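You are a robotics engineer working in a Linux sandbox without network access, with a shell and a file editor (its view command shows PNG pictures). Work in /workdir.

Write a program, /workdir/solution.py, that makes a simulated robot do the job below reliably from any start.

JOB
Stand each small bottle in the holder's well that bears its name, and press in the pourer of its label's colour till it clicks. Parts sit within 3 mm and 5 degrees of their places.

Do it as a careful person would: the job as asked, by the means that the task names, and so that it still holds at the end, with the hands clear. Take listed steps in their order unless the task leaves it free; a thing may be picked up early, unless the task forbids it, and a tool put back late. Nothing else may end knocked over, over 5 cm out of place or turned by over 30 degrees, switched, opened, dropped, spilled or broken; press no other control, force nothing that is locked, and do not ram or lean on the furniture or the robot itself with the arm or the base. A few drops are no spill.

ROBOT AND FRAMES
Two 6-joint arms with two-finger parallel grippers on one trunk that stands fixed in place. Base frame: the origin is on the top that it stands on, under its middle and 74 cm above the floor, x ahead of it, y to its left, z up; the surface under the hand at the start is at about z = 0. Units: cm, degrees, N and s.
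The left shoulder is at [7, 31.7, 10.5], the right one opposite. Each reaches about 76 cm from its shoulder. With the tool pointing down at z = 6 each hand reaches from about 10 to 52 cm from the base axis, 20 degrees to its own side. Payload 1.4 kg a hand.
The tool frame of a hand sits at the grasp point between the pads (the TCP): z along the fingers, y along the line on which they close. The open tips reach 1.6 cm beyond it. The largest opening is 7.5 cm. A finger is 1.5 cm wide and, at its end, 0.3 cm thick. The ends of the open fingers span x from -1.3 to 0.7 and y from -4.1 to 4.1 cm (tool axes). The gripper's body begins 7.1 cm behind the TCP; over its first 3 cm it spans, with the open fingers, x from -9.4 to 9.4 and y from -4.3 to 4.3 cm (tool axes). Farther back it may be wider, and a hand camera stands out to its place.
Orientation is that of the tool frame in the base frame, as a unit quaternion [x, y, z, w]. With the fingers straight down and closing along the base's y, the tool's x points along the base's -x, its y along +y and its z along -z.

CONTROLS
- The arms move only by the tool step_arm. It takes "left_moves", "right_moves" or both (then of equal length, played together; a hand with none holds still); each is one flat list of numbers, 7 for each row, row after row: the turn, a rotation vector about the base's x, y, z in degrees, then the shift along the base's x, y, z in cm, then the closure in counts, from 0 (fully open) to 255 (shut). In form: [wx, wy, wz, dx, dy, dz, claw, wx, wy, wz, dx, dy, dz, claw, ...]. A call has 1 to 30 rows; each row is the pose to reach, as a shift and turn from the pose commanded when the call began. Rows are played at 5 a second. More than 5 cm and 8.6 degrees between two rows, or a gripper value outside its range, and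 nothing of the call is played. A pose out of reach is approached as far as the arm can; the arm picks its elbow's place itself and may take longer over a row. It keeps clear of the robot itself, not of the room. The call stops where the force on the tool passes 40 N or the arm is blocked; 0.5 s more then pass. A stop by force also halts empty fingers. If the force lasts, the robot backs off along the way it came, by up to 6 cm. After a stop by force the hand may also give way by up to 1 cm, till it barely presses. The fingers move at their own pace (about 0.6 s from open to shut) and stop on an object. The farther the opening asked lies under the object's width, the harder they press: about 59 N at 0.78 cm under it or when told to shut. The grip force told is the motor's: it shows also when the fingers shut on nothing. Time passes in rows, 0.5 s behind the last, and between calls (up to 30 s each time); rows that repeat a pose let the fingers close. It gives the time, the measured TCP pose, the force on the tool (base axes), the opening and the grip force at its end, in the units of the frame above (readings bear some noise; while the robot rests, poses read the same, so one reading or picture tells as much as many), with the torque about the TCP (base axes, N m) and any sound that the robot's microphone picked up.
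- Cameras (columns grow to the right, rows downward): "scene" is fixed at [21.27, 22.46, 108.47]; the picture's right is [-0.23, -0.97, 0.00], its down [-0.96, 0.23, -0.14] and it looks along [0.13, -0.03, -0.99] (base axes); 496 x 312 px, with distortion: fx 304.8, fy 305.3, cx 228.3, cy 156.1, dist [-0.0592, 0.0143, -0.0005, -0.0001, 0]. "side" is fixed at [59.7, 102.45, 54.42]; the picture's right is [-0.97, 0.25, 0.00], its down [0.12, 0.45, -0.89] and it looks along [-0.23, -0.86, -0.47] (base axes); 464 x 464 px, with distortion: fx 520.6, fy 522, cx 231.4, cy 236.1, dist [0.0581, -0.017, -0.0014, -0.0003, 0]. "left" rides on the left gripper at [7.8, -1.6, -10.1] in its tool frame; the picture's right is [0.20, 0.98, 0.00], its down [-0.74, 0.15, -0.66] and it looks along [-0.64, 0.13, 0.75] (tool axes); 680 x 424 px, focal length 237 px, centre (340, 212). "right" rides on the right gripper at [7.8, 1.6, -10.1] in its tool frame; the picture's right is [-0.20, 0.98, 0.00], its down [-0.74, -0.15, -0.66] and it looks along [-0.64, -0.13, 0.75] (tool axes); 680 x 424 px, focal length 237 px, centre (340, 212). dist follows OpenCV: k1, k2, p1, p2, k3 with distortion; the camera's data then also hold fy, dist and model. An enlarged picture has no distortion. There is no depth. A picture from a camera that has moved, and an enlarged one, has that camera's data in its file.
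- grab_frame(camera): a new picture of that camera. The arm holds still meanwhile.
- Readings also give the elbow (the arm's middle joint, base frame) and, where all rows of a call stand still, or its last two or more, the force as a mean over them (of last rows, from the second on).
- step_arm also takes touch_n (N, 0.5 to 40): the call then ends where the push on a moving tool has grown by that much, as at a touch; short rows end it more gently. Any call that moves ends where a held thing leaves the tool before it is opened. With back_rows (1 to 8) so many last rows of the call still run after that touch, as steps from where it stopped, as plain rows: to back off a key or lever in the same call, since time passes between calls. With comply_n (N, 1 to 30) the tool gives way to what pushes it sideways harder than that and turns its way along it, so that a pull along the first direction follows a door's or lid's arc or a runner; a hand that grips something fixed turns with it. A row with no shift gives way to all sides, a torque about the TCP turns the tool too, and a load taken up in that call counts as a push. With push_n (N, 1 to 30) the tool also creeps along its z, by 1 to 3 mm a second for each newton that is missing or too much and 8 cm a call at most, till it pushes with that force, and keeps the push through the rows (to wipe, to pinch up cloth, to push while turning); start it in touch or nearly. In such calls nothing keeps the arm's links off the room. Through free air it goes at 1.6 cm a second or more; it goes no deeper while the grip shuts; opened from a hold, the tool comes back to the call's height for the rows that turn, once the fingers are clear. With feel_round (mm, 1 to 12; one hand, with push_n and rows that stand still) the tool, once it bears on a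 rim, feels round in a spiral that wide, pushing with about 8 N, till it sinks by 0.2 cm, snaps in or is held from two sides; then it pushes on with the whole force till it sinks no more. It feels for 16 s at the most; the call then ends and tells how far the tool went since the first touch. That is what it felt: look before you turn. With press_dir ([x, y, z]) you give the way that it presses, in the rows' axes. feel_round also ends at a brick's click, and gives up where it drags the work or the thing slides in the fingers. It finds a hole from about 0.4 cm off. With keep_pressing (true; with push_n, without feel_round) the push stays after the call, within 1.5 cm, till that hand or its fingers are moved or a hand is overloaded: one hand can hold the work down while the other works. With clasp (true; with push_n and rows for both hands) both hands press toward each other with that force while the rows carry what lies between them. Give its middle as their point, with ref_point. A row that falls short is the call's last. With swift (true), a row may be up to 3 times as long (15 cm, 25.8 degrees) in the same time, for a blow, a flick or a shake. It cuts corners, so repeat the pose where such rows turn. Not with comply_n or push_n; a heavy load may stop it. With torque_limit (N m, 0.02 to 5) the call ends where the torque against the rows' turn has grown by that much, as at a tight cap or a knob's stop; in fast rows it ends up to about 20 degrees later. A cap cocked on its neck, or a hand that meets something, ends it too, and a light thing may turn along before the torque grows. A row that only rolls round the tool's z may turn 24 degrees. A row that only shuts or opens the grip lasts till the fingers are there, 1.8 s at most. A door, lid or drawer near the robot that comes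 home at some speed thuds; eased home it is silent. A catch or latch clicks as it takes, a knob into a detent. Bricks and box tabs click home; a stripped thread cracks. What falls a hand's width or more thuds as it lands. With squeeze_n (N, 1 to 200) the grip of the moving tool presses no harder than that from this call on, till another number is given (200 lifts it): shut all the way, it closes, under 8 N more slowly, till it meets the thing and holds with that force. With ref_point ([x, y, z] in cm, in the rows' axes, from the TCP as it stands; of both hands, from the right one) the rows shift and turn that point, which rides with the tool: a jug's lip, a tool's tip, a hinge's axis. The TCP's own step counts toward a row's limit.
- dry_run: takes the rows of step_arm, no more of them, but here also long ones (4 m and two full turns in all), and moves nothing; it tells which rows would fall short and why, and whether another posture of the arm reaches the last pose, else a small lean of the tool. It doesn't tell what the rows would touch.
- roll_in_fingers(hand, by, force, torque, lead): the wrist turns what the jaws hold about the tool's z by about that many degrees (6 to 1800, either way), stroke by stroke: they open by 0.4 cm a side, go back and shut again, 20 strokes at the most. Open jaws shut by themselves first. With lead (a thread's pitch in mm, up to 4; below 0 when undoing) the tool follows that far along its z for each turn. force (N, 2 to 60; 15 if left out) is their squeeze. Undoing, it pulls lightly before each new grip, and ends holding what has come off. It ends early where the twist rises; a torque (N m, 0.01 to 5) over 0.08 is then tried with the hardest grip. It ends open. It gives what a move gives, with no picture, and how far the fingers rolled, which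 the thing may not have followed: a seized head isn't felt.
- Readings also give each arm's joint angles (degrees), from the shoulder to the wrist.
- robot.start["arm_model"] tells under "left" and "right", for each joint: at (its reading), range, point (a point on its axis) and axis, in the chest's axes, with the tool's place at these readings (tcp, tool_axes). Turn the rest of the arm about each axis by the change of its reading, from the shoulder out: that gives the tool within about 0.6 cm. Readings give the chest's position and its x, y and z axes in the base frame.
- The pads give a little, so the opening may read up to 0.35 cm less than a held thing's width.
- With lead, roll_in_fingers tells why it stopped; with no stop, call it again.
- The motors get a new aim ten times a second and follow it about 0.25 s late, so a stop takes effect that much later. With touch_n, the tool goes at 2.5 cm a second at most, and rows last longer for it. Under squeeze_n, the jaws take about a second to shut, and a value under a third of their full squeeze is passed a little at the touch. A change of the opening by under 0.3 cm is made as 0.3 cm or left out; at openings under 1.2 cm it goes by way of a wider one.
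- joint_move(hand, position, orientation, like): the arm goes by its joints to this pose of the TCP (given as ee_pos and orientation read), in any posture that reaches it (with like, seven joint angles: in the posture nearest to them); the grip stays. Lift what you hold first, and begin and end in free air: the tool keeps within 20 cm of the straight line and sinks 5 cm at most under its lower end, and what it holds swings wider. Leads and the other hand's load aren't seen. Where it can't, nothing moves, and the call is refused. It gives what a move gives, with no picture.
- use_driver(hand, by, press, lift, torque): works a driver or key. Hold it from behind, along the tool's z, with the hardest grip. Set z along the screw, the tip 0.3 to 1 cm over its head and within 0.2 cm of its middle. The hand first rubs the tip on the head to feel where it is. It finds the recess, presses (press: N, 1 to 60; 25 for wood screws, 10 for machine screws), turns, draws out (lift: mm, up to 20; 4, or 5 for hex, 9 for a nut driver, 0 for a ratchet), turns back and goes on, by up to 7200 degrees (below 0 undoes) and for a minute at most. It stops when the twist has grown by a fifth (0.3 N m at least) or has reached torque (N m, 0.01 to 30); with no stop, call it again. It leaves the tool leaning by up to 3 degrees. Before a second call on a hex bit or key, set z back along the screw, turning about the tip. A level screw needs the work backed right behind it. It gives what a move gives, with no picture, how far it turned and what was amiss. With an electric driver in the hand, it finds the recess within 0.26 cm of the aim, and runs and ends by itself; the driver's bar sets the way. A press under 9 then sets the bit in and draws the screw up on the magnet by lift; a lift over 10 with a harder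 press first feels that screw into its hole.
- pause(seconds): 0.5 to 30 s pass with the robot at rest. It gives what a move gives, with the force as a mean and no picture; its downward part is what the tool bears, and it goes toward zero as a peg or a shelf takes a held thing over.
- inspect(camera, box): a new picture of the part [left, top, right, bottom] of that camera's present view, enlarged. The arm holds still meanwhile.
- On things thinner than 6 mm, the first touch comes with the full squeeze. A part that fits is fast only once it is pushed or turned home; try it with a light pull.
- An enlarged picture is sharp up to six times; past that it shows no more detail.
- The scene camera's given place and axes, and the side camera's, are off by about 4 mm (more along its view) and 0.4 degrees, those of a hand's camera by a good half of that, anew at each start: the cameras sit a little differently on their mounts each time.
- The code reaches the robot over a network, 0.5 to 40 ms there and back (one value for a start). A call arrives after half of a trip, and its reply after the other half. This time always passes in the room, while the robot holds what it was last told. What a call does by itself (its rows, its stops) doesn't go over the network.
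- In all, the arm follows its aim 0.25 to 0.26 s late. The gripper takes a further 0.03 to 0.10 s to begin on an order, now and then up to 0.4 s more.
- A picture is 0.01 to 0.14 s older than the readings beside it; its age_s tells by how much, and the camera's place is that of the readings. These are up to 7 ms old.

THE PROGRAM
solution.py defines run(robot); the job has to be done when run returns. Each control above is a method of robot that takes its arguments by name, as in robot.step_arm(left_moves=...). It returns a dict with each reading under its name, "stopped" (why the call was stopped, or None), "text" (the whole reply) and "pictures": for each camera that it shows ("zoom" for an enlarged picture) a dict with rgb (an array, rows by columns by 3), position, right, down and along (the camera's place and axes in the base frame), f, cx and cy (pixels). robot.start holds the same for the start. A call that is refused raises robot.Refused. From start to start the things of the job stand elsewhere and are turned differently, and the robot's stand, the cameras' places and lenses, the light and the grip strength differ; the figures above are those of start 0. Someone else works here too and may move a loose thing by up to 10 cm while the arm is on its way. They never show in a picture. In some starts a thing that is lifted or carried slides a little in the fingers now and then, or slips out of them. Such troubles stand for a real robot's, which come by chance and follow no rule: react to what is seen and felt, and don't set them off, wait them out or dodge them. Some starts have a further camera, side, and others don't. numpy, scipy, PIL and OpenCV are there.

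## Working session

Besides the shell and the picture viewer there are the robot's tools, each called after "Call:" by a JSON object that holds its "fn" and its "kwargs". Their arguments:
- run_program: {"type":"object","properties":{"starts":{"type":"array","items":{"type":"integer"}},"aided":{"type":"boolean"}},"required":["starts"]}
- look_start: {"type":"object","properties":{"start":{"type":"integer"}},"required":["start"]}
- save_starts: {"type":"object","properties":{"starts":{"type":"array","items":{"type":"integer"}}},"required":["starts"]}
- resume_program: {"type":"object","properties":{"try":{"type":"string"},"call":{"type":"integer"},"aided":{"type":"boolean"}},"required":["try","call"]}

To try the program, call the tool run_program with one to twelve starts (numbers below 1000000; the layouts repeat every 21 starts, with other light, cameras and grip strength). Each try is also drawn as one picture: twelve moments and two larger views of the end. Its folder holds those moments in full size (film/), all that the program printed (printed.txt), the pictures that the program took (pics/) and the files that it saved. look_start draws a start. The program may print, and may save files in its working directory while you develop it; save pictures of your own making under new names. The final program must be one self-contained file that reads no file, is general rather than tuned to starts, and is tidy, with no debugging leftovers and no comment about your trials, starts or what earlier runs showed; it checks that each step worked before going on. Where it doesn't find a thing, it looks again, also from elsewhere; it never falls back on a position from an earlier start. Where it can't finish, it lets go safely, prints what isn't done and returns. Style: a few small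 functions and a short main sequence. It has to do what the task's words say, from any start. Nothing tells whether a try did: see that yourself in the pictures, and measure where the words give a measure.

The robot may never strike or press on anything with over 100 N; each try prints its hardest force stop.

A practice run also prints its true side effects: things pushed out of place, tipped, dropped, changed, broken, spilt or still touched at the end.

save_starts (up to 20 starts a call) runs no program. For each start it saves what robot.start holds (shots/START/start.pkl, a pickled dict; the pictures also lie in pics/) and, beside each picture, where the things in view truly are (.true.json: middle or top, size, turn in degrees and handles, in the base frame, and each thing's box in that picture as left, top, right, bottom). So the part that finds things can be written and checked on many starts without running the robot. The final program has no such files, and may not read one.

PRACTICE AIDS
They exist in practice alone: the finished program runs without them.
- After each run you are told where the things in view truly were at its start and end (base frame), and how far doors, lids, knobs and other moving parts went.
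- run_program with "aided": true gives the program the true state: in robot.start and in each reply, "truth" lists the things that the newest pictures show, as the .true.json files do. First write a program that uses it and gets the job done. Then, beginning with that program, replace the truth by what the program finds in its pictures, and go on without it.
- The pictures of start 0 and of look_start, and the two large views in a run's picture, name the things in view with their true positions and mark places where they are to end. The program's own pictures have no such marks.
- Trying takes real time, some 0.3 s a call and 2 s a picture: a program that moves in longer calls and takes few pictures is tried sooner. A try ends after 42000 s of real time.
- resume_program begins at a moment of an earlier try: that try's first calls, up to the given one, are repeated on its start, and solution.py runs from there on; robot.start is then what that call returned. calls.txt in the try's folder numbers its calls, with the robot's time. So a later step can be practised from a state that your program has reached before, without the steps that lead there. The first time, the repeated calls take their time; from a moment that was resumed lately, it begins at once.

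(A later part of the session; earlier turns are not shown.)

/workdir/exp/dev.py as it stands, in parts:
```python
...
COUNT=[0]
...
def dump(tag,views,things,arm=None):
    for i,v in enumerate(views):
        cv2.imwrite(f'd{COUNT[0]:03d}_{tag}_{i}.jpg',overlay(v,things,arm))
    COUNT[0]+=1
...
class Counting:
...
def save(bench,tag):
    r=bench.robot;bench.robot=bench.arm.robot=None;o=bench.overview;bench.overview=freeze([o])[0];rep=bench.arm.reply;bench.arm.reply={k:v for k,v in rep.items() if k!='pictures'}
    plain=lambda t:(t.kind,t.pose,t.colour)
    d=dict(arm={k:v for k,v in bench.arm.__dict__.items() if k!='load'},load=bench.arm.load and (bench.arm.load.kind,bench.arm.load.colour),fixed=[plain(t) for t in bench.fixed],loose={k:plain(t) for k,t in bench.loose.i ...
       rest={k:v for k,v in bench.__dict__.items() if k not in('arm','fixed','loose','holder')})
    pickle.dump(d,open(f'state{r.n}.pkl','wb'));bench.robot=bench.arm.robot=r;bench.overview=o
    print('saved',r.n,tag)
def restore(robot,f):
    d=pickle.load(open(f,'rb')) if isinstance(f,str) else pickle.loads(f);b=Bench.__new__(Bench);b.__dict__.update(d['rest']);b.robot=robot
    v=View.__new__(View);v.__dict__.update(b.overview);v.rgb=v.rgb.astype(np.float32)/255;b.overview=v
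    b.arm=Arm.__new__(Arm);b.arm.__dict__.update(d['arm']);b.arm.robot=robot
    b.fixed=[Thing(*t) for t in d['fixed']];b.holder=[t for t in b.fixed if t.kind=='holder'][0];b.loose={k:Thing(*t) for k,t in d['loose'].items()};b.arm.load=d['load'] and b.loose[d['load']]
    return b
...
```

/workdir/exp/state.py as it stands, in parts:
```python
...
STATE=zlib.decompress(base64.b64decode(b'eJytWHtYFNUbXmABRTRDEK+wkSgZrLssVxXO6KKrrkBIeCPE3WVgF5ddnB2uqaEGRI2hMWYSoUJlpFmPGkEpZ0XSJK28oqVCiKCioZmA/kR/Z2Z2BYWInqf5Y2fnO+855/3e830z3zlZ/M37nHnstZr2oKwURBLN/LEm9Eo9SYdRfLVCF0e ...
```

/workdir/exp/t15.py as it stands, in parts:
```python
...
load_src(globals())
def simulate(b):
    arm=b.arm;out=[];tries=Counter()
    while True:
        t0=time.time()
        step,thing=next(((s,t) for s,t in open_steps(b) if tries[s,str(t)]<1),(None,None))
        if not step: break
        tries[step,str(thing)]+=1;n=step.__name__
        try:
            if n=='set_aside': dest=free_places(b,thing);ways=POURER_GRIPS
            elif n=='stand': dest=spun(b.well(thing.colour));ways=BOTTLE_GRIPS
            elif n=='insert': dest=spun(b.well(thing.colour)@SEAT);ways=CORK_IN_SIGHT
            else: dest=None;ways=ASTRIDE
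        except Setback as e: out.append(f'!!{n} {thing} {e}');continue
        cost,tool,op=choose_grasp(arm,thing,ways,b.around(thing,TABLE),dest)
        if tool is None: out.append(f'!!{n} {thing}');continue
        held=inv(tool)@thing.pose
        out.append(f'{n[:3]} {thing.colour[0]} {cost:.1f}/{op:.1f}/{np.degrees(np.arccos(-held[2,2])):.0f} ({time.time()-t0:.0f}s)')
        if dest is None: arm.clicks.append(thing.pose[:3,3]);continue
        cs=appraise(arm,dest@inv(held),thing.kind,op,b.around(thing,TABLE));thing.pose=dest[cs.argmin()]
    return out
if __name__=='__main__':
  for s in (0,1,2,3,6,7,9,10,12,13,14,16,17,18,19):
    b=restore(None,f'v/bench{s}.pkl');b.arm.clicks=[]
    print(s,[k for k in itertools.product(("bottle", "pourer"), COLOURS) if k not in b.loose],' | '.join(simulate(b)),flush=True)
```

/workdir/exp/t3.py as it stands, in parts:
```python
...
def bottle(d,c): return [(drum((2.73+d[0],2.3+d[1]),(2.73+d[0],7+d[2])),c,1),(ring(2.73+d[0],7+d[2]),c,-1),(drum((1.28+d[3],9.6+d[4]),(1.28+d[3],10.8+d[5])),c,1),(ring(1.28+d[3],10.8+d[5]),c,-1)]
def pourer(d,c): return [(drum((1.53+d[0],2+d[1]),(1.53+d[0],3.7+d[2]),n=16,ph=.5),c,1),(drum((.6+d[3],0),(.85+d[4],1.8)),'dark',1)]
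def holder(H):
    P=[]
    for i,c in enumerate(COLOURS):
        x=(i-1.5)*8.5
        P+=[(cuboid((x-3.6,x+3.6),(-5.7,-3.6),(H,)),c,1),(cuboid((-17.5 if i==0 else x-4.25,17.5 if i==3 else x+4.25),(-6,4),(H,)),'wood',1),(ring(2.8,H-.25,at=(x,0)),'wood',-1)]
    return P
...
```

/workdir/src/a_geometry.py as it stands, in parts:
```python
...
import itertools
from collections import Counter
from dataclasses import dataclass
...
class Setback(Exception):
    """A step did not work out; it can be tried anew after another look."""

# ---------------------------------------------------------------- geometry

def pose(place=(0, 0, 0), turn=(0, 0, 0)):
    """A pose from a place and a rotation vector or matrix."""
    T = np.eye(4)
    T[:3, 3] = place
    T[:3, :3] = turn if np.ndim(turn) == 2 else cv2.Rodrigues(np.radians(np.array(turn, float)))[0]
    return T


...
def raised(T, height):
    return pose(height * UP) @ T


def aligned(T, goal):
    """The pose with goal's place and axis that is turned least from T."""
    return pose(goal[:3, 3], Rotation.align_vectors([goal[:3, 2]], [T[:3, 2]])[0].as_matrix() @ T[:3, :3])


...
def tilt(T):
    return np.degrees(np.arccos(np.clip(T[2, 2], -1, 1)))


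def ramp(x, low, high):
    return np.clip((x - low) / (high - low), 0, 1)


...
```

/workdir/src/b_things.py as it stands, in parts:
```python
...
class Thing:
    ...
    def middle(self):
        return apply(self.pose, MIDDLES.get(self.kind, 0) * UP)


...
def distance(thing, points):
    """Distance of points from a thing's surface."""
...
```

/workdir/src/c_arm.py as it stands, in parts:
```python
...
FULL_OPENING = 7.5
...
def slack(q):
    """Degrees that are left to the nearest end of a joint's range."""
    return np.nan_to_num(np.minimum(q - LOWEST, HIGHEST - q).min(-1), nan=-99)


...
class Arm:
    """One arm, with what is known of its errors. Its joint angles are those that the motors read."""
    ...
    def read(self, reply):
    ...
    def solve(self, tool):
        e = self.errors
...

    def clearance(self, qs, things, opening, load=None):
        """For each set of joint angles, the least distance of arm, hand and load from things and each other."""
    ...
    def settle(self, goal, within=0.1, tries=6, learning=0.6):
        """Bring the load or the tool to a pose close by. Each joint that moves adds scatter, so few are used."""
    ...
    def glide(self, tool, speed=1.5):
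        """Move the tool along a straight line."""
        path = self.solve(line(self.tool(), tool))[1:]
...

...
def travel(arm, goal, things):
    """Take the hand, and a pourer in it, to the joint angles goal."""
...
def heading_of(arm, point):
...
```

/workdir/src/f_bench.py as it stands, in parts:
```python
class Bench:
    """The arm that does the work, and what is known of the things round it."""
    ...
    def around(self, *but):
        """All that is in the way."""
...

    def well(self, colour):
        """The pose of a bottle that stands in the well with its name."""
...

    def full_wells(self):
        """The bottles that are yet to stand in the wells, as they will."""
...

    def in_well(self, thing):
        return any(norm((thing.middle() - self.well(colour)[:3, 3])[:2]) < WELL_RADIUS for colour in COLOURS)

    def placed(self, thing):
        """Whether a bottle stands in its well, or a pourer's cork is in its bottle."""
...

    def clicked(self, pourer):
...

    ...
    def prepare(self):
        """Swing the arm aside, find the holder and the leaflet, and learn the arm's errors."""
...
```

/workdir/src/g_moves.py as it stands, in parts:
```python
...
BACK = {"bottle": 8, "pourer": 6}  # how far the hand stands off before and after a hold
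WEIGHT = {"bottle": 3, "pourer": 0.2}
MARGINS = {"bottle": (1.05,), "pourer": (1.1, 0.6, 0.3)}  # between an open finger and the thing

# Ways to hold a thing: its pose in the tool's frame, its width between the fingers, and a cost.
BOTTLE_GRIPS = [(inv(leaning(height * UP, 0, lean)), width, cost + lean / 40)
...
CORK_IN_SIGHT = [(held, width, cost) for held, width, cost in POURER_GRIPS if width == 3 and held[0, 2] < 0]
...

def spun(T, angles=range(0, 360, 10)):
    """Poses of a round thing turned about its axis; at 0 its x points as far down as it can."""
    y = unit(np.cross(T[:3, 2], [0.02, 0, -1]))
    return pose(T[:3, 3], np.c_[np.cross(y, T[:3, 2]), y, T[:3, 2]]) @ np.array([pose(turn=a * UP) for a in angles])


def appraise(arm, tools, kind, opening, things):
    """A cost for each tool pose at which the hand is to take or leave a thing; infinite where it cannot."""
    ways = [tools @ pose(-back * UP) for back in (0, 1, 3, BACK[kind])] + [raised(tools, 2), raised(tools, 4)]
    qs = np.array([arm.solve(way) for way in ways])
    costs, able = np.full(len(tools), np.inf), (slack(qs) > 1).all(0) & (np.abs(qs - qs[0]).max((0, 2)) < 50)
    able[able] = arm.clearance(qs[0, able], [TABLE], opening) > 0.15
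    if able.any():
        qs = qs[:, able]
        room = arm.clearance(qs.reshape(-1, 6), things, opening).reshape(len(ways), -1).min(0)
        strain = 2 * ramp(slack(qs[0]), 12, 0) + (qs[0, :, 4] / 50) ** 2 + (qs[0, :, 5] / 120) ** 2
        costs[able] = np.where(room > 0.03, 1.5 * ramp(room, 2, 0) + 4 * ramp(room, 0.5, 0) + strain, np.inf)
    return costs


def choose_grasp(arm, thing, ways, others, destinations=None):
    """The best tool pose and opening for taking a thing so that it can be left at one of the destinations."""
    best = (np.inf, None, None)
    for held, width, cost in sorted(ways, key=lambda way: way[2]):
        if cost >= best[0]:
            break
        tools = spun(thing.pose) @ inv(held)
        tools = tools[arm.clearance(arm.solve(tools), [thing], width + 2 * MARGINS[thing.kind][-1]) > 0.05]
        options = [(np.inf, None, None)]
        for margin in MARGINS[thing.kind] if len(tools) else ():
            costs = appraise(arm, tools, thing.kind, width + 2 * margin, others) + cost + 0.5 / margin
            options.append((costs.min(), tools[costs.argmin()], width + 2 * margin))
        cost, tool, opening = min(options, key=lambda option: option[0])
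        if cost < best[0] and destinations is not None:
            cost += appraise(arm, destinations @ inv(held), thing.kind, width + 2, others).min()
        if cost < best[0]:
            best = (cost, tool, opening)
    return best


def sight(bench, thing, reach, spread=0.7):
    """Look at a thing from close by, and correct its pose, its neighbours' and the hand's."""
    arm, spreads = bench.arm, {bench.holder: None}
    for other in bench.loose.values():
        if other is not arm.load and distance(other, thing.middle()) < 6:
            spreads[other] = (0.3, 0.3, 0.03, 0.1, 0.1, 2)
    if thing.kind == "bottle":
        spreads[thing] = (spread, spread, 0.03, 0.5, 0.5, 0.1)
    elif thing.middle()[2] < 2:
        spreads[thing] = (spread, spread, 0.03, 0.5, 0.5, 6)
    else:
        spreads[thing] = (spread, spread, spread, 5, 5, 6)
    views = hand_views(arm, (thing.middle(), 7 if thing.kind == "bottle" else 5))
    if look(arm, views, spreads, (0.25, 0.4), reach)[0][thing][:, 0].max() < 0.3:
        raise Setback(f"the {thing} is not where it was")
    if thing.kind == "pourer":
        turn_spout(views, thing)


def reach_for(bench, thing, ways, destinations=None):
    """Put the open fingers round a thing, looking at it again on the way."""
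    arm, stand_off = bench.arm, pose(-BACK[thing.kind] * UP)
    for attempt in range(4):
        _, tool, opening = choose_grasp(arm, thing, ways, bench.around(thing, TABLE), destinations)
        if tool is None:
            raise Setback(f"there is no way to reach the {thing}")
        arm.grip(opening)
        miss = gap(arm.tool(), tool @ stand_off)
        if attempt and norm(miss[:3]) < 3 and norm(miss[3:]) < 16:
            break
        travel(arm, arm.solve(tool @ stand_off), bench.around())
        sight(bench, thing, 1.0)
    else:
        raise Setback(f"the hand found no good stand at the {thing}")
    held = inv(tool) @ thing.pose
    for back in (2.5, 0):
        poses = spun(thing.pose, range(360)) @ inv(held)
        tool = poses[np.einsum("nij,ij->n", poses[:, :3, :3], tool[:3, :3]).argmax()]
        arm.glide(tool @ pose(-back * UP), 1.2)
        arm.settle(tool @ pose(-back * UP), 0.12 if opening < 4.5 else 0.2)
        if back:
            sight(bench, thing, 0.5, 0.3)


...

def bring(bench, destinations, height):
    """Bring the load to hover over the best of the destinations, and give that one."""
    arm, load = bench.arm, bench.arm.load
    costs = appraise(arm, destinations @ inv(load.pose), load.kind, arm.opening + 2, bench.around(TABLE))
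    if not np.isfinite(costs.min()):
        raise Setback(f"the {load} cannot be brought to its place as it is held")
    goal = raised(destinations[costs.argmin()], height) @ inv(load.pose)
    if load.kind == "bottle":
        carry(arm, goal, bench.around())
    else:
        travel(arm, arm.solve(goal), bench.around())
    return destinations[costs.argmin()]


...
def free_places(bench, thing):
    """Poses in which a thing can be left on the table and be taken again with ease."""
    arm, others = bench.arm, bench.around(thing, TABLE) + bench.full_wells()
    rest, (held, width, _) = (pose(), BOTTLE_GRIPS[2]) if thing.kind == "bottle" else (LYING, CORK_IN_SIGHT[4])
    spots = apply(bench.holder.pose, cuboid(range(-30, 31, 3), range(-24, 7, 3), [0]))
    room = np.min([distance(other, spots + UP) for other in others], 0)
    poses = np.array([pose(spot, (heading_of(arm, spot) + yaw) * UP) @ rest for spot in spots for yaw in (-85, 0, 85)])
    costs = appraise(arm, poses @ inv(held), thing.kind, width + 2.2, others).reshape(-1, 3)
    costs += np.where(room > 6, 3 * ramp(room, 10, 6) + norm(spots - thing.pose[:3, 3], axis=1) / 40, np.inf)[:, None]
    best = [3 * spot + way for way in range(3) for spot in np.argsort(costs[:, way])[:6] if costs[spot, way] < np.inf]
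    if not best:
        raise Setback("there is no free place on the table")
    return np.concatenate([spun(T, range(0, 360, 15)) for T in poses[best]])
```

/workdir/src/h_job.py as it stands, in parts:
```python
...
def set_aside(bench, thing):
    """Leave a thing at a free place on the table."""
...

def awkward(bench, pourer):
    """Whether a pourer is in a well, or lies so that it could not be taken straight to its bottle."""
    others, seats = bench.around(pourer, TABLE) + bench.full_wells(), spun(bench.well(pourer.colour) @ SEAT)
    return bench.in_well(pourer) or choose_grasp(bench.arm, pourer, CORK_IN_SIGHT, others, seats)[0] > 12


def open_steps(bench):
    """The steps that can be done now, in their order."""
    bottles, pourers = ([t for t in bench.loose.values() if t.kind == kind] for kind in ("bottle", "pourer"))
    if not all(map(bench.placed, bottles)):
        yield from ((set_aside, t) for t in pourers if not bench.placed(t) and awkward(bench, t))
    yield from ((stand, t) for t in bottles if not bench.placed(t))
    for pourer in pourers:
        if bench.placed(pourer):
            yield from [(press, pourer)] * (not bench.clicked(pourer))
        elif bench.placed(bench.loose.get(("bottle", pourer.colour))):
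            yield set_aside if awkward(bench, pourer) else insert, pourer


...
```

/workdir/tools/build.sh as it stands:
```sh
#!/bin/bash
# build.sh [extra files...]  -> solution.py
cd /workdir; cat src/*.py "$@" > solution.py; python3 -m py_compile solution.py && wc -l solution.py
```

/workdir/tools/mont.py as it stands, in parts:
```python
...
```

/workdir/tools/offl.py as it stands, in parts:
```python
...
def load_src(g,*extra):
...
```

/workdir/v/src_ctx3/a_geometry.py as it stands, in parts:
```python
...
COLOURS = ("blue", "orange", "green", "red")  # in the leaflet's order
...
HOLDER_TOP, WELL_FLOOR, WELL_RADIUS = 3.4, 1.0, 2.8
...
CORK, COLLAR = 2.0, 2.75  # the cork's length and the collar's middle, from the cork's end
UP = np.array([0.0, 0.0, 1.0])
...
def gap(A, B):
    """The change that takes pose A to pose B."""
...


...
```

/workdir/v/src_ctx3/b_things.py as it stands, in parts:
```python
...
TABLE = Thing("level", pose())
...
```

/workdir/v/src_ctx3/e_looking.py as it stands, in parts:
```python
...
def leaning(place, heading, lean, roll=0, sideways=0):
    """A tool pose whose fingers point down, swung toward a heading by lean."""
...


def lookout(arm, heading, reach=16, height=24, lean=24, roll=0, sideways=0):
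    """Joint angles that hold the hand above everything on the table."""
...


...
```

```bash
cd /workdir; cat > exp/t17.py <<'E'
from tools.offl import *
load_src(globals())
b=restore(None,f'v/bench3.pkl');arm=b.arm;p=b.loose['pourer','red']
for held,w,c in CORK_IN_SIGHT[:10]:
    tools=spun(p.pose,(-30,0,30))@inv(held)
    q=arm.solve(tools);q2=arm.solve(tools@pose(-6*UP))
    print(round(np.degrees(np.arccos(-held[2,2]))),q[1].round(),slack(q).round(),slack(q2).round(),arm.clearance(q,[b.fixed[2]],4).round(1),arm.clearance(q,[TABLE],4).round(1),arm.clearance(q,[p],3.6).round(1))
E
python3 - < exp/t17.py; python3 - <<'E'
import pickle,json
d=pickle.load(open('/workdir/shots/3/start.pkl','rb'));print(json.dumps(d['arm_model']['right'],default=str)[:1500])
E
python3 tools/mont.py v/a.png 3 1.3 shots/3/pics/000_scene.png shots/6/pics/000_scene.png shots/10/pics/000_scene.png shots/16/pics/000_scene.png shots/14/pics/000_scene.png shots/0/pics/000_scene.png
```

```text
30 [ 32.  38.  29. -10.  -3.   1.] [4. 6. 4.] [-9. -7. -9.] [3.4 0.9 2.1] [-5.1 -4.1 -5. ] [-0.3  0.   0.2]
40 [ 32.  28.  34. -15.  -3.   1.] [ 8. 11.  8.] [-5. -2. -5.] [3.4 0.3 1.6] [-3.5 -2.1 -3.4] [-0.1 -0.1  0.2]
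50 [ 32.  18.  39. -19.  -3.   1.] [12. 15. 12.] [-1.  2. -1.] [ 3.2 -0.1  1.3] [-1.8 -0.3 -1.8] [-0.3 -0.1  0.2]
60 [ 32.   7.  43. -23.  -3.   1.] [16. 19. 15.] [2. 6. 2.] [ 2.3 -1.5  0.1] [-0.7 -1.5 -0.7] [-0.  -1.5  0.1]
70 [ 32.  -4.  49. -27.  -3.   1.] [19. 23. 19.] [5. 9. 5.] [ 1.3 -2.8 -0.8] [-0.7 -2.8 -0.8] [ 0.2 -2.8 -0.8]
80 [ 32. -16.  54. -30.  -3.   1.] [22. 21. 22.] [ 7. 12.  7.] [-0.3 -3.7 -1.4] [-0.6 -3.7 -1.4] [-0.3 -3.7 -1.4]
90 [ 32. -29.  58. -32.  -3.   2.] [19. 17. 20.] [ 8. 13.  8.] [-1.6 -4.6 -3.1] [-1.6 -4.6 -3.1] [-1.6 -4.6 -3.1]
100 [ 32. -43.  63. -33.  -3.   2.] [15. 12. 16.] [ 7. 14.  7.] [-2.3 -5.2 -4.1] [-2.3 -5.2 -4.1] [-2.3 -5.2 -4.1]
110 [ 31. -58.  67. -32.  -2.   3.] [11.  8. 12.] [ 5. 10.  5.] [-2.8 -5.8 -4.1] [-2.8 -5.8 -4.1] [-2.8 -5.8 -4.1]
120 [ 30. -74.  70. -29.  -1.   4.] [ 7. -4.  8.] [-0. -6.  0.] [-3.4 -9.  -4.1] [-3.4 -9.  -4.1] [-3.4 -9.  -4.1]
{"at": [0.43, 25.95, 0.0, 73.58, 81.67, 89.27, 0.69], "range": [[-148.0, 173.0], [-88.0, 118.0], [0.0, 0.0], [2.0, 175.0], [-88.0, 88.0], [2.0, 178.0], [-118.0, 118.0]], "point": [[6.0, -30.0, -4.09], [8.0, -29.98, 0.0], [8.0, -29.98, 0.0], [19.55, -29.9, 23.74], [44.71, -29.71, 25.61], [48.5, -29.68, 18.12], [44.48, -29.67, 14.68]], "axis": [[0.0, 0.0, 1.0], [-0.0075, 1.0, 0.0], [0.0, 0.0, 0.0], [-0.0075, 1.0, 0.0], [-0.0075, 1.0, 0.0], [-0.9998, -0.0075, 0.0208], [-0.0209, 0.0126, -0.9997]], "slides": [false, false, false, false, false, false, false], "tcp": [39.8, -29.48, 1.67], "tool_axes": [[-0.9998, 0.0046, 0.021], [0.0049, 0.9999, 0.0125], [-0.0209, 0.0126, -0.9997]]}
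```

View /workdir/v/a.png

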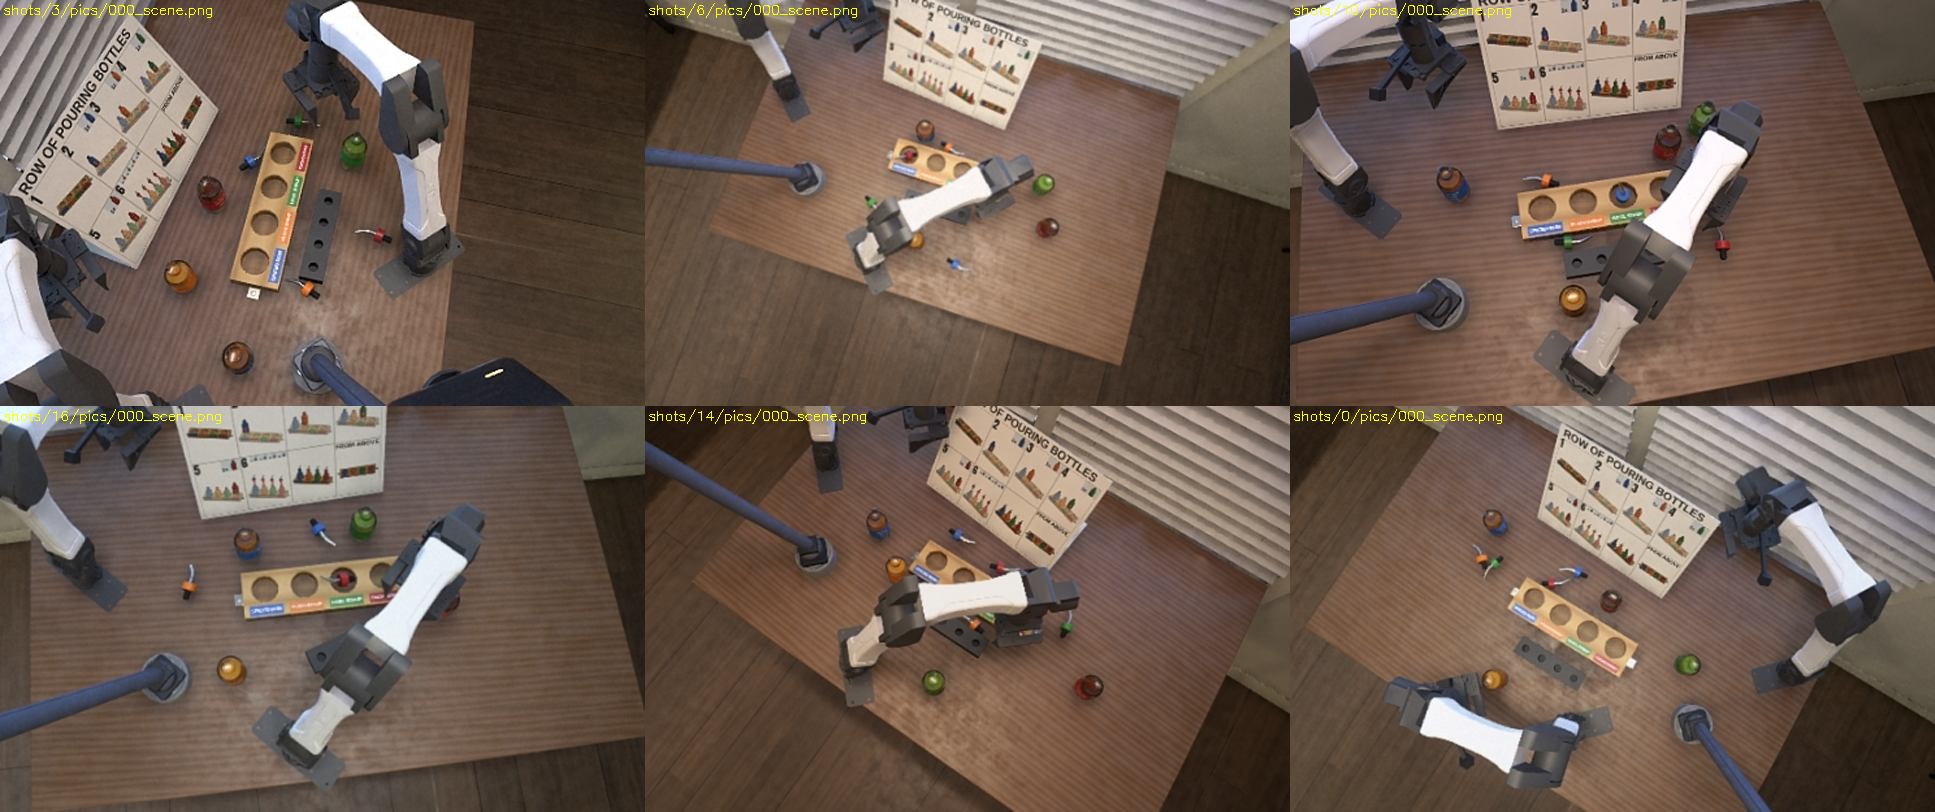

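```bash
cd /workdir; ls runs/024_start15 runs/024_start15/pics | tr '\n' ' '; python3 tools/mont.py v/a.png 2 1 runs/024_start15/d001*.jpg runs/024_start15/d003*.jpg runs/024_start15/d005*.jpg runs/024_start15/d007*.jpg
```

```text
runs/024_start15: calls.txt d000_look_0.jpg d001_look_0.jpg d002_look_0.jpg d003_look_0.jpg d004_look_0.jpg d005_in_0.jpg d006_in_0.jpg d007_look_0.jpg data.pkl film film.png log.txt pics printed.txt solution.py state155.pkl state180.pkl  runs/024_start15/pics: 180_zoom.json 180_zoom.png 183_right.json 183_right.png 184_zoom.json 184_zoom.png 188_right.json 188_right.png 189_zoom.json 189_zoom.png 194_right.json 194_right.png 195_zoom.json 195_zoom.png 198_right.json 198_right.png 199_zoom.json 199_zoom.png 208_right.json 208_right.png 209_zoom.json 209_zoom.png 213_right.json 213_right.png 214_zoom.json 214_zoom.png 232_right.json 232_right.png 233_zoom.json 233_zoom.png 238_right.json 238_right.png 239_zoom.json 239_zoom.png 
```

View /workdir/v/a.png

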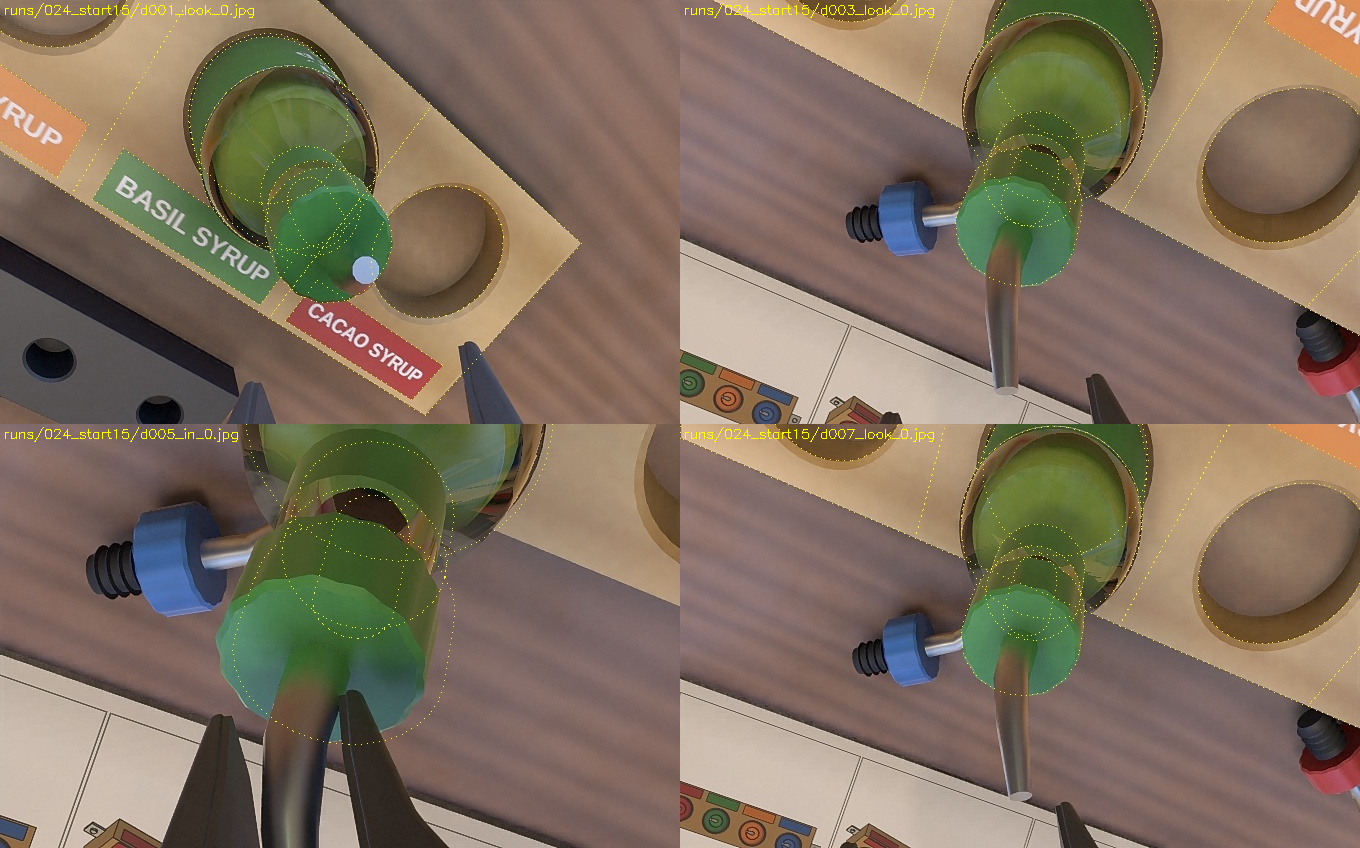

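```bash
cd /workdir; cat > tools/sub.py <<'E'
def sub(f,a,b,n=1):
    f=f if '/' in f else __import__('glob').glob(f'/workdir/src/{f}*.py')[0]
    s=open(f).read();assert s.count(a)>=1,(f,a);open(f,'w').write(s.replace(a,b) if n==0 else s.replace(a,b,n))
def between(f,a,b,new):
    f=f if '/' in f else __import__('glob').glob(f'/workdir/src/{f}*.py')[0]
    s=open(f).read();i=s.index(a);j=s.index(b,i) if b else len(s);open(f,'w').write(s[:i]+new+s[j:])
E
python3 - <<'E'
from tools.sub import *
sub('a','from collections import Counter','from collections import Counter, namedtuple')
between('g','# Ways to hold a thing','def spun','''# A way to hold a thing: a round part's pose in the thing's frame and in the tool's, its width, and a cost.
Grip = namedtuple("Grip", "part held width cost")


def pourer_grips(part, depth, width, cost, rolls=(0, 180)):
    """At a roll of 0 the camera is on the cork's side."""
    return [Grip(part, pose(depth * UP) @ inv(leaning((0, 0, 0), 0, lean, roll)), width, cost + abs(lean - 70) / 40)
            for roll in rolls for lean in (70, 30, 40, 50, 60, 80, 90, 100, 110, 120, 130)]


BOTTLE_GRIPS = [Grip(pose(height * UP), inv(leaning((0, 0, 0), 0, lean)), width, cost + lean / 40)
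                for height, width, cost in ((6.6, 5.4, 0), (11, 2.5, 2)) for lean in (28, 12, 20, 36, 44, 52, 60, 68)]
CORK_IN_SIGHT = pourer_grips(pose(COLLAR * UP), 0.6, 3, 0, [0]) + pourer_grips(pose(COLLAR * UP), 1.1, 3, 1, [0])
POURER_GRIPS = (CORK_IN_SIGHT + pourer_grips(pose(COLLAR * UP), 0.6, 3, 0, [180])
                + pourer_grips(pose(0.9 * UP), 1, 1.5, 2) + pourer_grips(pose((0.25, 0, 5.2), (0, 16, 0)), 0.9, 0.7, 2.5)
                + pourer_grips(pose((0.8, 0, 6.6), (0, 28, 0)), 1.0, 0.6, 3.5))
ASTRIDE = [Grip(pose(6.1 * UP), inv(leaning((0, 0, 0), 0, lean, roll)), 1.2, abs(lean - 10) / 5)
           for lean in (4, 10, 16, 22, 28) for roll in range(-90, 91, 30)]  # the tips are 1 cm over the collar
Grasp = namedtuple("Grasp", "cost grip tool opening", defaults=(np.inf, None, None, None))


''')
between('g','def choose_grasp','def sight','''def choose_grasp(arm, thing, grips, others, destinations=None):
    """The best way to take a thing so that it can be left at one of the destinations."""
    best, margins = Grasp(), MARGINS[thing.kind]
    for grip in sorted(grips, key=lambda grip: grip.cost):
        if grip.cost >= best.cost:
            break
        tools = spun(thing.pose @ grip.part) @ inv(grip.held)
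        tools = tools[arm.clearance(arm.solve(tools), [thing], grip.width + 2 * margins[-1]) > 0.05]
        if not len(tools):
            continue
        costs = np.array([appraise(arm, tools, thing.kind, grip.width + 2 * m, others) + 0.5 / m for m in margins])
        margin, tool = np.unravel_index(costs.argmin(), costs.shape)
        cost, held = grip.cost + costs.min(), inv(tools[tool]) @ thing.pose
        if cost < best.cost and destinations is not None:
            cost += appraise(arm, destinations @ inv(held), thing.kind, grip.width + 2, others).min()
        if cost < best.cost:
            best = Grasp(cost, grip, tools[tool], grip.width + 2 * margins[margin])
    return best


''')
between('g','def reach_for','def bring','''def reach_for(bench, thing, grips, destinations=None):
    """Put the open fingers round a thing, looking at it again on the way; gives the grip."""
    arm, stand_off = bench.arm, pose(-BACK[thing.kind] * UP)
    for attempt in range(4):
        _, grip, tool, opening = choose_grasp(arm, thing, grips, bench.around(thing, TABLE), destinations)
        if not grip:
            raise Setback(f"there is no way to reach the {thing}")
        arm.grip(opening)
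        miss = gap(arm.tool(), tool @ stand_off)
        if attempt and norm(miss[:3]) < 3 and norm(miss[3:]) < 16:
            break
        travel(arm, arm.solve(tool @ stand_off), bench.around())
        sight(bench, thing, 1.0)
    else:
        raise Setback(f"the hand found no good stand at the {thing}")
    for back in (2.5, 0):
        tool = aligned(tool @ grip.held, thing.pose @ grip.part) @ inv(grip.held)
        arm.glide(tool @ pose(-back * UP), 1.2)
        arm.settle(tool @ pose(-back * UP), 0.12 if opening < 4.5 else 0.2)
        if back:
            sight(bench, thing, 0.5, 0.3)
    return grip


def take(bench, thing, grips, destinations):
    """Grip a thing and lift it."""
    arm = bench.arm
    grip = reach_for(bench, thing, grips, destinations)
    arm.grip(0)
    if arm.opening < 0.2 or abs(arm.opening - grip.width) > 0.6:
        raise Setback(f"the fingers missed the {thing}")
    thing.pose = inv(arm.tool()) @ thing.pose
    thing.pose[1, 3] -= (thing.pose @ grip.part)[1, 3]
    arm.load, arm.burden = thing, WEIGHT[thing.kind]
    arm.glide(raised(arm.tool(), 4), 1)


''')
sub('g','''    rest, (held, width, _) = (pose(), BOTTLE_GRIPS[2]) if thing.kind == "bottle" else (LYING, CORK_IN_SIGHT[4])''','''    rest, grip = (pose(), BOTTLE_GRIPS[0]) if thing.kind == "bottle" else (LYING, CORK_IN_SIGHT[0])''')
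sub('g','poses @ inv(held), thing.kind, width + 2.2, others).reshape(-1, 3)','poses @ grip.part @ inv(grip.held), thing.kind, grip.width + 2.2, others).reshape(-1, 3)')
between('h','def awkward','def open_steps','''def awkward(bench, pourer):
    """Whether a pourer is in a well, or is much better set aside than taken straight to its bottle."""
    others, seats = bench.around(pourer, TABLE), spun(bench.well(pourer.colour) @ SEAT)
    straight = choose_grasp(bench.arm, pourer, CORK_IN_SIGHT, others + bench.full_wells(), seats).cost
    return bench.in_well(pourer) or straight > 5 and straight >= choose_grasp(bench.arm, pourer, POURER_GRIPS, others).cost + 4


''')
sub('exp/t15.py','cost,tool,op=','cost,grip,tool,op=')
sub('exp/t15.py',"{cost:.1f}/{op:.1f}/","{cost:.1f}/w{grip.width}+{op-grip.width:.1f}/")
sub('exp/t15.py',"(0,1,2,3,6,7,9,10,12,13,14,16,17,18,19)","(0,1,2,3,6,7,10,12,13,14,16,17,18)")
sub('exp/t15.py',"        out.append(f'{n[:3]}","        if n=='set_aside' or cost>4: out.append(f'{n[:3]}")
E
python3 - < exp/t15.py
```

```text
0 [] set o 6.1/w0.7+2.2/114 (1s) | set r 5.8/w0.7+2.2/94 (3s)
1 [] set b 4.2/w0.7+2.2/54 (2s) | set o 1.6/w3+2.2/90 (1s) | set g 1.5/w3+2.2/70 (1s) | set r 2.4/w3+2.2/110 (2s)
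2 [] set g 4.3/w1.5+2.2/100 (3s) | set r 1.2/w3+2.2/70 (1s)
3 [] set b 4.5/w1.5+2.2/70 (2s) | set o 7.4/w1.5+1.2/90 (3s) | set g 2.1/w3+2.2/70 (2s) | set r 7.1/w0.7+0.6/76 (2s)
6 [] !!set_aside orange pourer | set r 6.4/w0.6+2.2/78 (3s) | pre r 4.1/w1.2+2.2/28 (1s)
7 [] set b 2.0/w3+2.2/90 (1s) | set o 9.1/w0.7+0.6/92 (3s) | set g 5.5/w0.7+2.2/110 (2s) | set r 1.4/w3+2.2/90 (2s)
10 [] set b 5.2/w0.6+2.2/54 (2s) | set o 4.7/w0.7+2.2/83 (2s) | set g 8.5/w0.7+0.6/95 (3s)
12 [('pourer', 'orange')] set b 5.1/w0.6+2.2/55 (2s) | set g 1.5/w3+2.2/90 (1s)
13 [('bottle', 'red')] set b 1.3/w3+2.2/80 (1s) | set o 5.6/w1.5+0.6/80 (3s) | set r 1.6/w3+2.2/70 (2s) | ins o 4.2/w3+2.2/80 (0s)
14 [] !!set_aside orange pourer | set g 2.9/w3+2.2/100 (2s) | set r 2.5/w3+2.2/90 (3s)
16 [] set b 1.6/w3+2.2/80 (1s) | set r 6.4/w0.6+2.2/78 (4s) | ins g 6.7/w3+2.2/30 (1s)
17 [] set b 1.3/w3+2.2/70 (1s) | set o 4.9/w0.7+2.2/54 (2s) | set g 1.9/w3+2.2/90 (2s) | set r 5.8/w0.6+2.2/57 (3s)
18 [] set b 1.5/w3+2.2/70 (1s) | set g 6.1/w1.5+1.2/110 (3s) | set r 1.4/w3+2.2/80 (1s)
```

```bash
cd /workdir; python3 - <<'E'
from tools.sub import *
sub('a','''# ---------------------------------------------------------------- geometry''','''class NoWay(Setback):
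    """A step cannot be begun as things stand; nothing has been touched."""


# ---------------------------------------------------------------- geometry''')
sub('g','raise Setback(f"there is no way to reach','raise NoWay(f"there is no way to reach')
sub('g','''        costs[able] = np.where(room > 0.03, 1.5 * ramp(room, 2, 0) + 4 * ramp(room, 0.5, 0) + strain, np.inf)''','''        costs[able] = np.where(room > -0.25, 1.5 * ramp(room, 2, 0) + 8 * ramp(room, 0.5, -0.25) + strain, np.inf)''')
sub('g','''                + pourer_grips(pose(0.9 * UP), 1, 1.5, 2) + pourer_grips(pose((0.25, 0, 5.2), (0, 16, 0)), 0.9, 0.7, 2.5)
''','''                + pourer_grips(pose(0.9 * UP), 1.0, 1.5, 2)
                + pourer_grips(pose((0.25, 0, 5.2), (0, 16, 0)), 0.9, 0.7, 2.5)
''')
between('h','def awkward',None,'''def awkward(bench, pourer):
    """Whether a pourer is in a well, or is much better set aside than taken straight to its bottle."""
    arm, others, seats = bench.arm, bench.around(pourer, TABLE), spun(bench.well(pourer.colour) @ SEAT)
    if bench.in_well(pourer):
        return True
    straight = choose_grasp(arm, pourer, CORK_IN_SIGHT, others + bench.full_wells(), seats).cost
    return straight > 5 and straight >= choose_grasp(arm, pourer, POURER_GRIPS, others).cost + 4


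def open_steps(bench):
    """The steps that are worth trying now, the most fitting first."""
    parts = [thing for thing in bench.loose.values() if thing.kind != "block"]
    astray = [thing for thing in parts if not bench.placed(thing)]
    for thing in astray:
        if awkward(bench, thing) if thing.kind == "pourer" else bench.in_well(thing):
            yield set_aside, thing
    for thing in parts:
        if thing not in astray:
            if thing.kind == "pourer" and not bench.clicked(thing):
                yield press, thing
            continue
        if thing.kind == "bottle" and not any(bench.in_well(other, [thing.colour]) for other in astray):
            yield stand, thing
        if thing.kind == "pourer" and bench.placed(bench.loose.get(("bottle", thing.colour))):
            yield insert, thing
        for other in sorted(astray, key=lambda other: distance(other, thing.middle()))[1:]:
            if distance(other, thing.middle()) < 8:
                yield set_aside, other


def back_out(bench):
    """After a setback: leave what is still held at a safe place, or draw the open hand back."""
    arm = bench.arm
    if arm.load and arm.opening > 0.2 and "left the tool" not in str(arm.reply["stopped"]):
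        arm.glide(raised(arm.tool(), 3), 1)
        return set_aside(bench, arm.load)
    if arm.load:
        arm.load.pose, arm.load = arm.held(), None
    arm.burden = 0
    arm.grip(min(arm.opening + 3.5, FULL_OPENING))
    arm.glide(arm.tool() @ pose(-6 * UP))


def advance(bench, tries):
    """Do the first open step that can be done; tells whether there was one."""
    for step, thing in open_steps(bench):
        if tries[step, str(thing)] < 4:
            try:
                step(bench, thing)
            except NoWay:
                continue
            except Setback as setback:
                print(setback)
                back_out(bench)
                bench.survey()
            tries[step, str(thing)] += 1
            return True
    return False


def work(bench):
    tries = Counter()
    while advance(bench, tries):
        pass
    travel(bench.arm, lookout(bench.arm, heading_of(bench.arm, bench.holder.pose[:3, 3])), bench.around())


def run(robot):
    bench = Bench(robot)
    bench.prepare()
    bench.survey()
    work(bench)
''')
sub('f','''    def in_well(self, thing):
        return any(norm((thing.middle() - self.well(colour)[:3, 3])[:2]) < WELL_RADIUS for colour in COLOURS)''','''    def in_well(self, thing, colours=COLOURS):
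        return any(norm((thing.middle() - self.well(colour)[:3, 3])[:2]) < WELL_RADIUS for colour in colours)''')
between('exp/t15.py','def simulate',"if __name__",'''def simulate(b):
    arm=b.arm;out=[];tries=Counter()
    while True:
        t0=time.time()
        for step,thing in open_steps(b):
            if tries[step,str(thing)]>=3: continue
            n=step.__name__
            try:
                if n=='set_aside': dest=free_places(b,thing);ways=POURER_GRIPS if thing.kind=='pourer' else BOTTLE_GRIPS
                elif n=='stand': dest=spun(b.well(thing.colour));ways=BOTTLE_GRIPS
                elif n=='insert': dest=spun(b.well(thing.colour)@SEAT);ways=CORK_IN_SIGHT
                else: dest=None;ways=ASTRIDE
            except Setback as e: out.append(f'!!{n} {thing} {e}');continue
            cost,grip,tool,op=choose_grasp(arm,thing,ways,b.around(thing,TABLE),dest)
            if tool is None: out.append(f'?{n[:3]} {thing}');continue
            break
        else: break
        tries[step,str(thing)]+=1
        held=inv(tool)@thing.pose
        if n=='set_aside' or cost>4: out.append(f'{n[:3]} {thing.colour[0]}{thing.kind[0]} {cost:.1f}/w{grip.width}+{op-grip.width:.1f}/{np.degrees(np.arccos(-held[2,2])):.0f} ({time.time()-t0:.0f}s)')
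        if dest is None: arm.clicks.append(thing.pose[:3,3]);continue
        cs=appraise(arm,dest@inv(held),thing.kind,op,b.around(thing,TABLE));thing.pose=dest[cs.argmin()]
    return out+[f'=> {len(arm.clicks)}']
''')
E
python3 - < exp/t15.py
cat > exp/trace.py <<'E'
LOG=open('log.txt','w')
def log(*a): print(*a,file=LOG,flush=True)
_look=look
def look(arm,views,spreads,*a,**k):
    d0=arm.tool();p0={t:t.pose for t in spreads};sh,cov=_look(arm,views,spreads,*a,**k)
    log(f' look d{COUNT[0]:03d} hand',gap(d0,arm.tool()),*[f'| {t.kind[0]}{t.colour[0] if t.kind in("bottle","pourer") else ""} {sh[t].max(0)[:3] if t.kind!="holder" else sh[t].sum().round(1)} {gap(p0[t],t.pose) if spreads[t] is not None and spreads[t][3]>.15 else ""}' for t in spreads])
    if len(views)>1: dump('look',views[-1:],list(spreads),arm)
    else: COUNT[0]+=1
    return sh,cov
_play=Arm.play
def play(arm,aims,**k):
    try: _play(arm,aims,**k)
    finally:
        r=arm.reply;extra={k:v for k,v in r.items() if not k.startswith(('left_','right_','chest')) and k not in('text','pictures','truth','t') and v and 'allow' not in k}
        log(f'{arm.robot.n} t={r["t"]} n{len(aims)} held',arm.held()[:3,3],'aim-q',arm.aim-arm.q,'F',arm.force,'op',arm.opening,extra or '')
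Arm.play=play
def traced(f,keep=False):
    def g(*a,**k):
        t=time.time();log('>>',f.__name__,*[x for x in a if isinstance(x,Thing)])
        if keep: save(a[0],f.__name__)
        try: r=f(*a,**k)
        except Setback as e: log('!!',f.__name__,e);raise
        log('<<',f.__name__,f'{time.time()-t:.1f}s',r if np.isscalar(r) else (r.width,r.cost) if isinstance(r,Grip) else '');return r
    g.__name__=f.__name__
    return g
for n_ in ('reach_for','take','bring','line_up','lower','let_go','calibrate'): globals()[n_]=traced(globals()[n_])
for n_ in ('set_aside','stand','insert','press','back_out'): globals()[n_]=traced(globals()[n_],True)
_survey=Bench.survey
def survey(b,*a):
    t=time.time();_survey(b,*a);log(f'== survey {time.time()-t:.0f}s',*[f'| {x} {x.middle().round(1)} {tilt(x.pose):.0f}' for x in b.loose.values()])
Bench.survey=survey
_run=run
def run(robot):
    t=time.time();robot=Counting(robot)
    try:
        if 'STATE' in globals():
            b=restore(robot,STATE);robot.n=RESUME;globals().get('resumed',work)(b)
        else: _run(robot)
    finally: log(f'== end {time.time()-t:.0f}s {robot.n} calls')
E
sed -i "s/    print('saved',r.n,tag)/    globals().get('log',print)('saved',r.n,tag)/" exp/dev.py; tools/build.sh exp/dev.py exp/trace.py
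```

```text
0 [] set op 6.1/w0.7+2.2/114 (2s) | set rp 5.8/w0.7+2.2/94 (3s) | => 4
1 [] set bp 4.2/w0.7+2.2/54 (1s) | set op 1.6/w3+2.2/90 (1s) | set gp 1.5/w3+2.2/70 (1s) | set rp 2.4/w3+2.2/110 (2s) | => 4
2 [] set gp 4.3/w1.5+2.2/100 (3s) | set rp 1.2/w3+2.2/70 (1s) | => 4
3 [] set bp 4.5/w1.5+2.2/70 (2s) | set op 7.4/w1.5+1.2/90 (3s) | set gp 2.1/w3+2.2/70 (2s) | set rp 7.4/w0.7+0.6/76 (2s) | => 4
6 [] ?set orange pourer | set rp 6.4/w0.6+2.2/78 (4s) | ?set orange pourer | set op 5.9/w1.5+1.2/110 (3s) | pre rp 4.1/w1.2+2.2/28 (0s) | => 4
7 [] set bp 2.0/w3+2.2/90 (1s) | set op 9.8/w0.7+0.6/92 (3s) | set gp 5.5/w0.7+2.2/110 (2s) | set rp 1.4/w3+2.2/90 (2s) | => 4
10 [] set bp 5.2/w0.6+2.2/54 (2s) | set op 4.6/w0.7+2.2/83 (2s) | set gp 9.1/w0.7+0.6/95 (3s) | => 4
12 [('pourer', 'orange')] set bp 5.1/w0.6+2.2/55 (2s) | set gp 1.5/w3+2.2/90 (1s) | => 3
13 [('bottle', 'red')] set bp 1.3/w3+2.2/80 (1s) | set op 5.6/w1.5+0.6/80 (3s) | set rp 1.6/w3+2.2/70 (2s) | ins op 4.2/w3+2.2/80 (1s) | => 3
14 [] set op 13.4/w0.6+0.6/78 (3s) | set gp 2.9/w3+2.2/100 (2s) | set rp 2.6/w3+2.2/90 (2s) | => 4
16 [] set bp 1.6/w3+2.2/80 (1s) | set rp 6.4/w0.6+2.2/78 (4s) | ins gp 7.4/w3+2.2/30 (2s) | => 4
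17 [] set bp 1.3/w3+2.2/70 (1s) | set op 4.9/w0.7+2.2/54 (2s) | set gp 1.9/w3+2.2/90 (2s) | set rp 5.8/w0.6+2.2/57 (2s) | => 4
18 [] set bp 1.5/w3+2.2/70 (1s) | set gp 6.1/w1.5+1.2/110 (3s) | set rp 1.4/w3+2.2/80 (1s) | => 4
1356 solution.py
```

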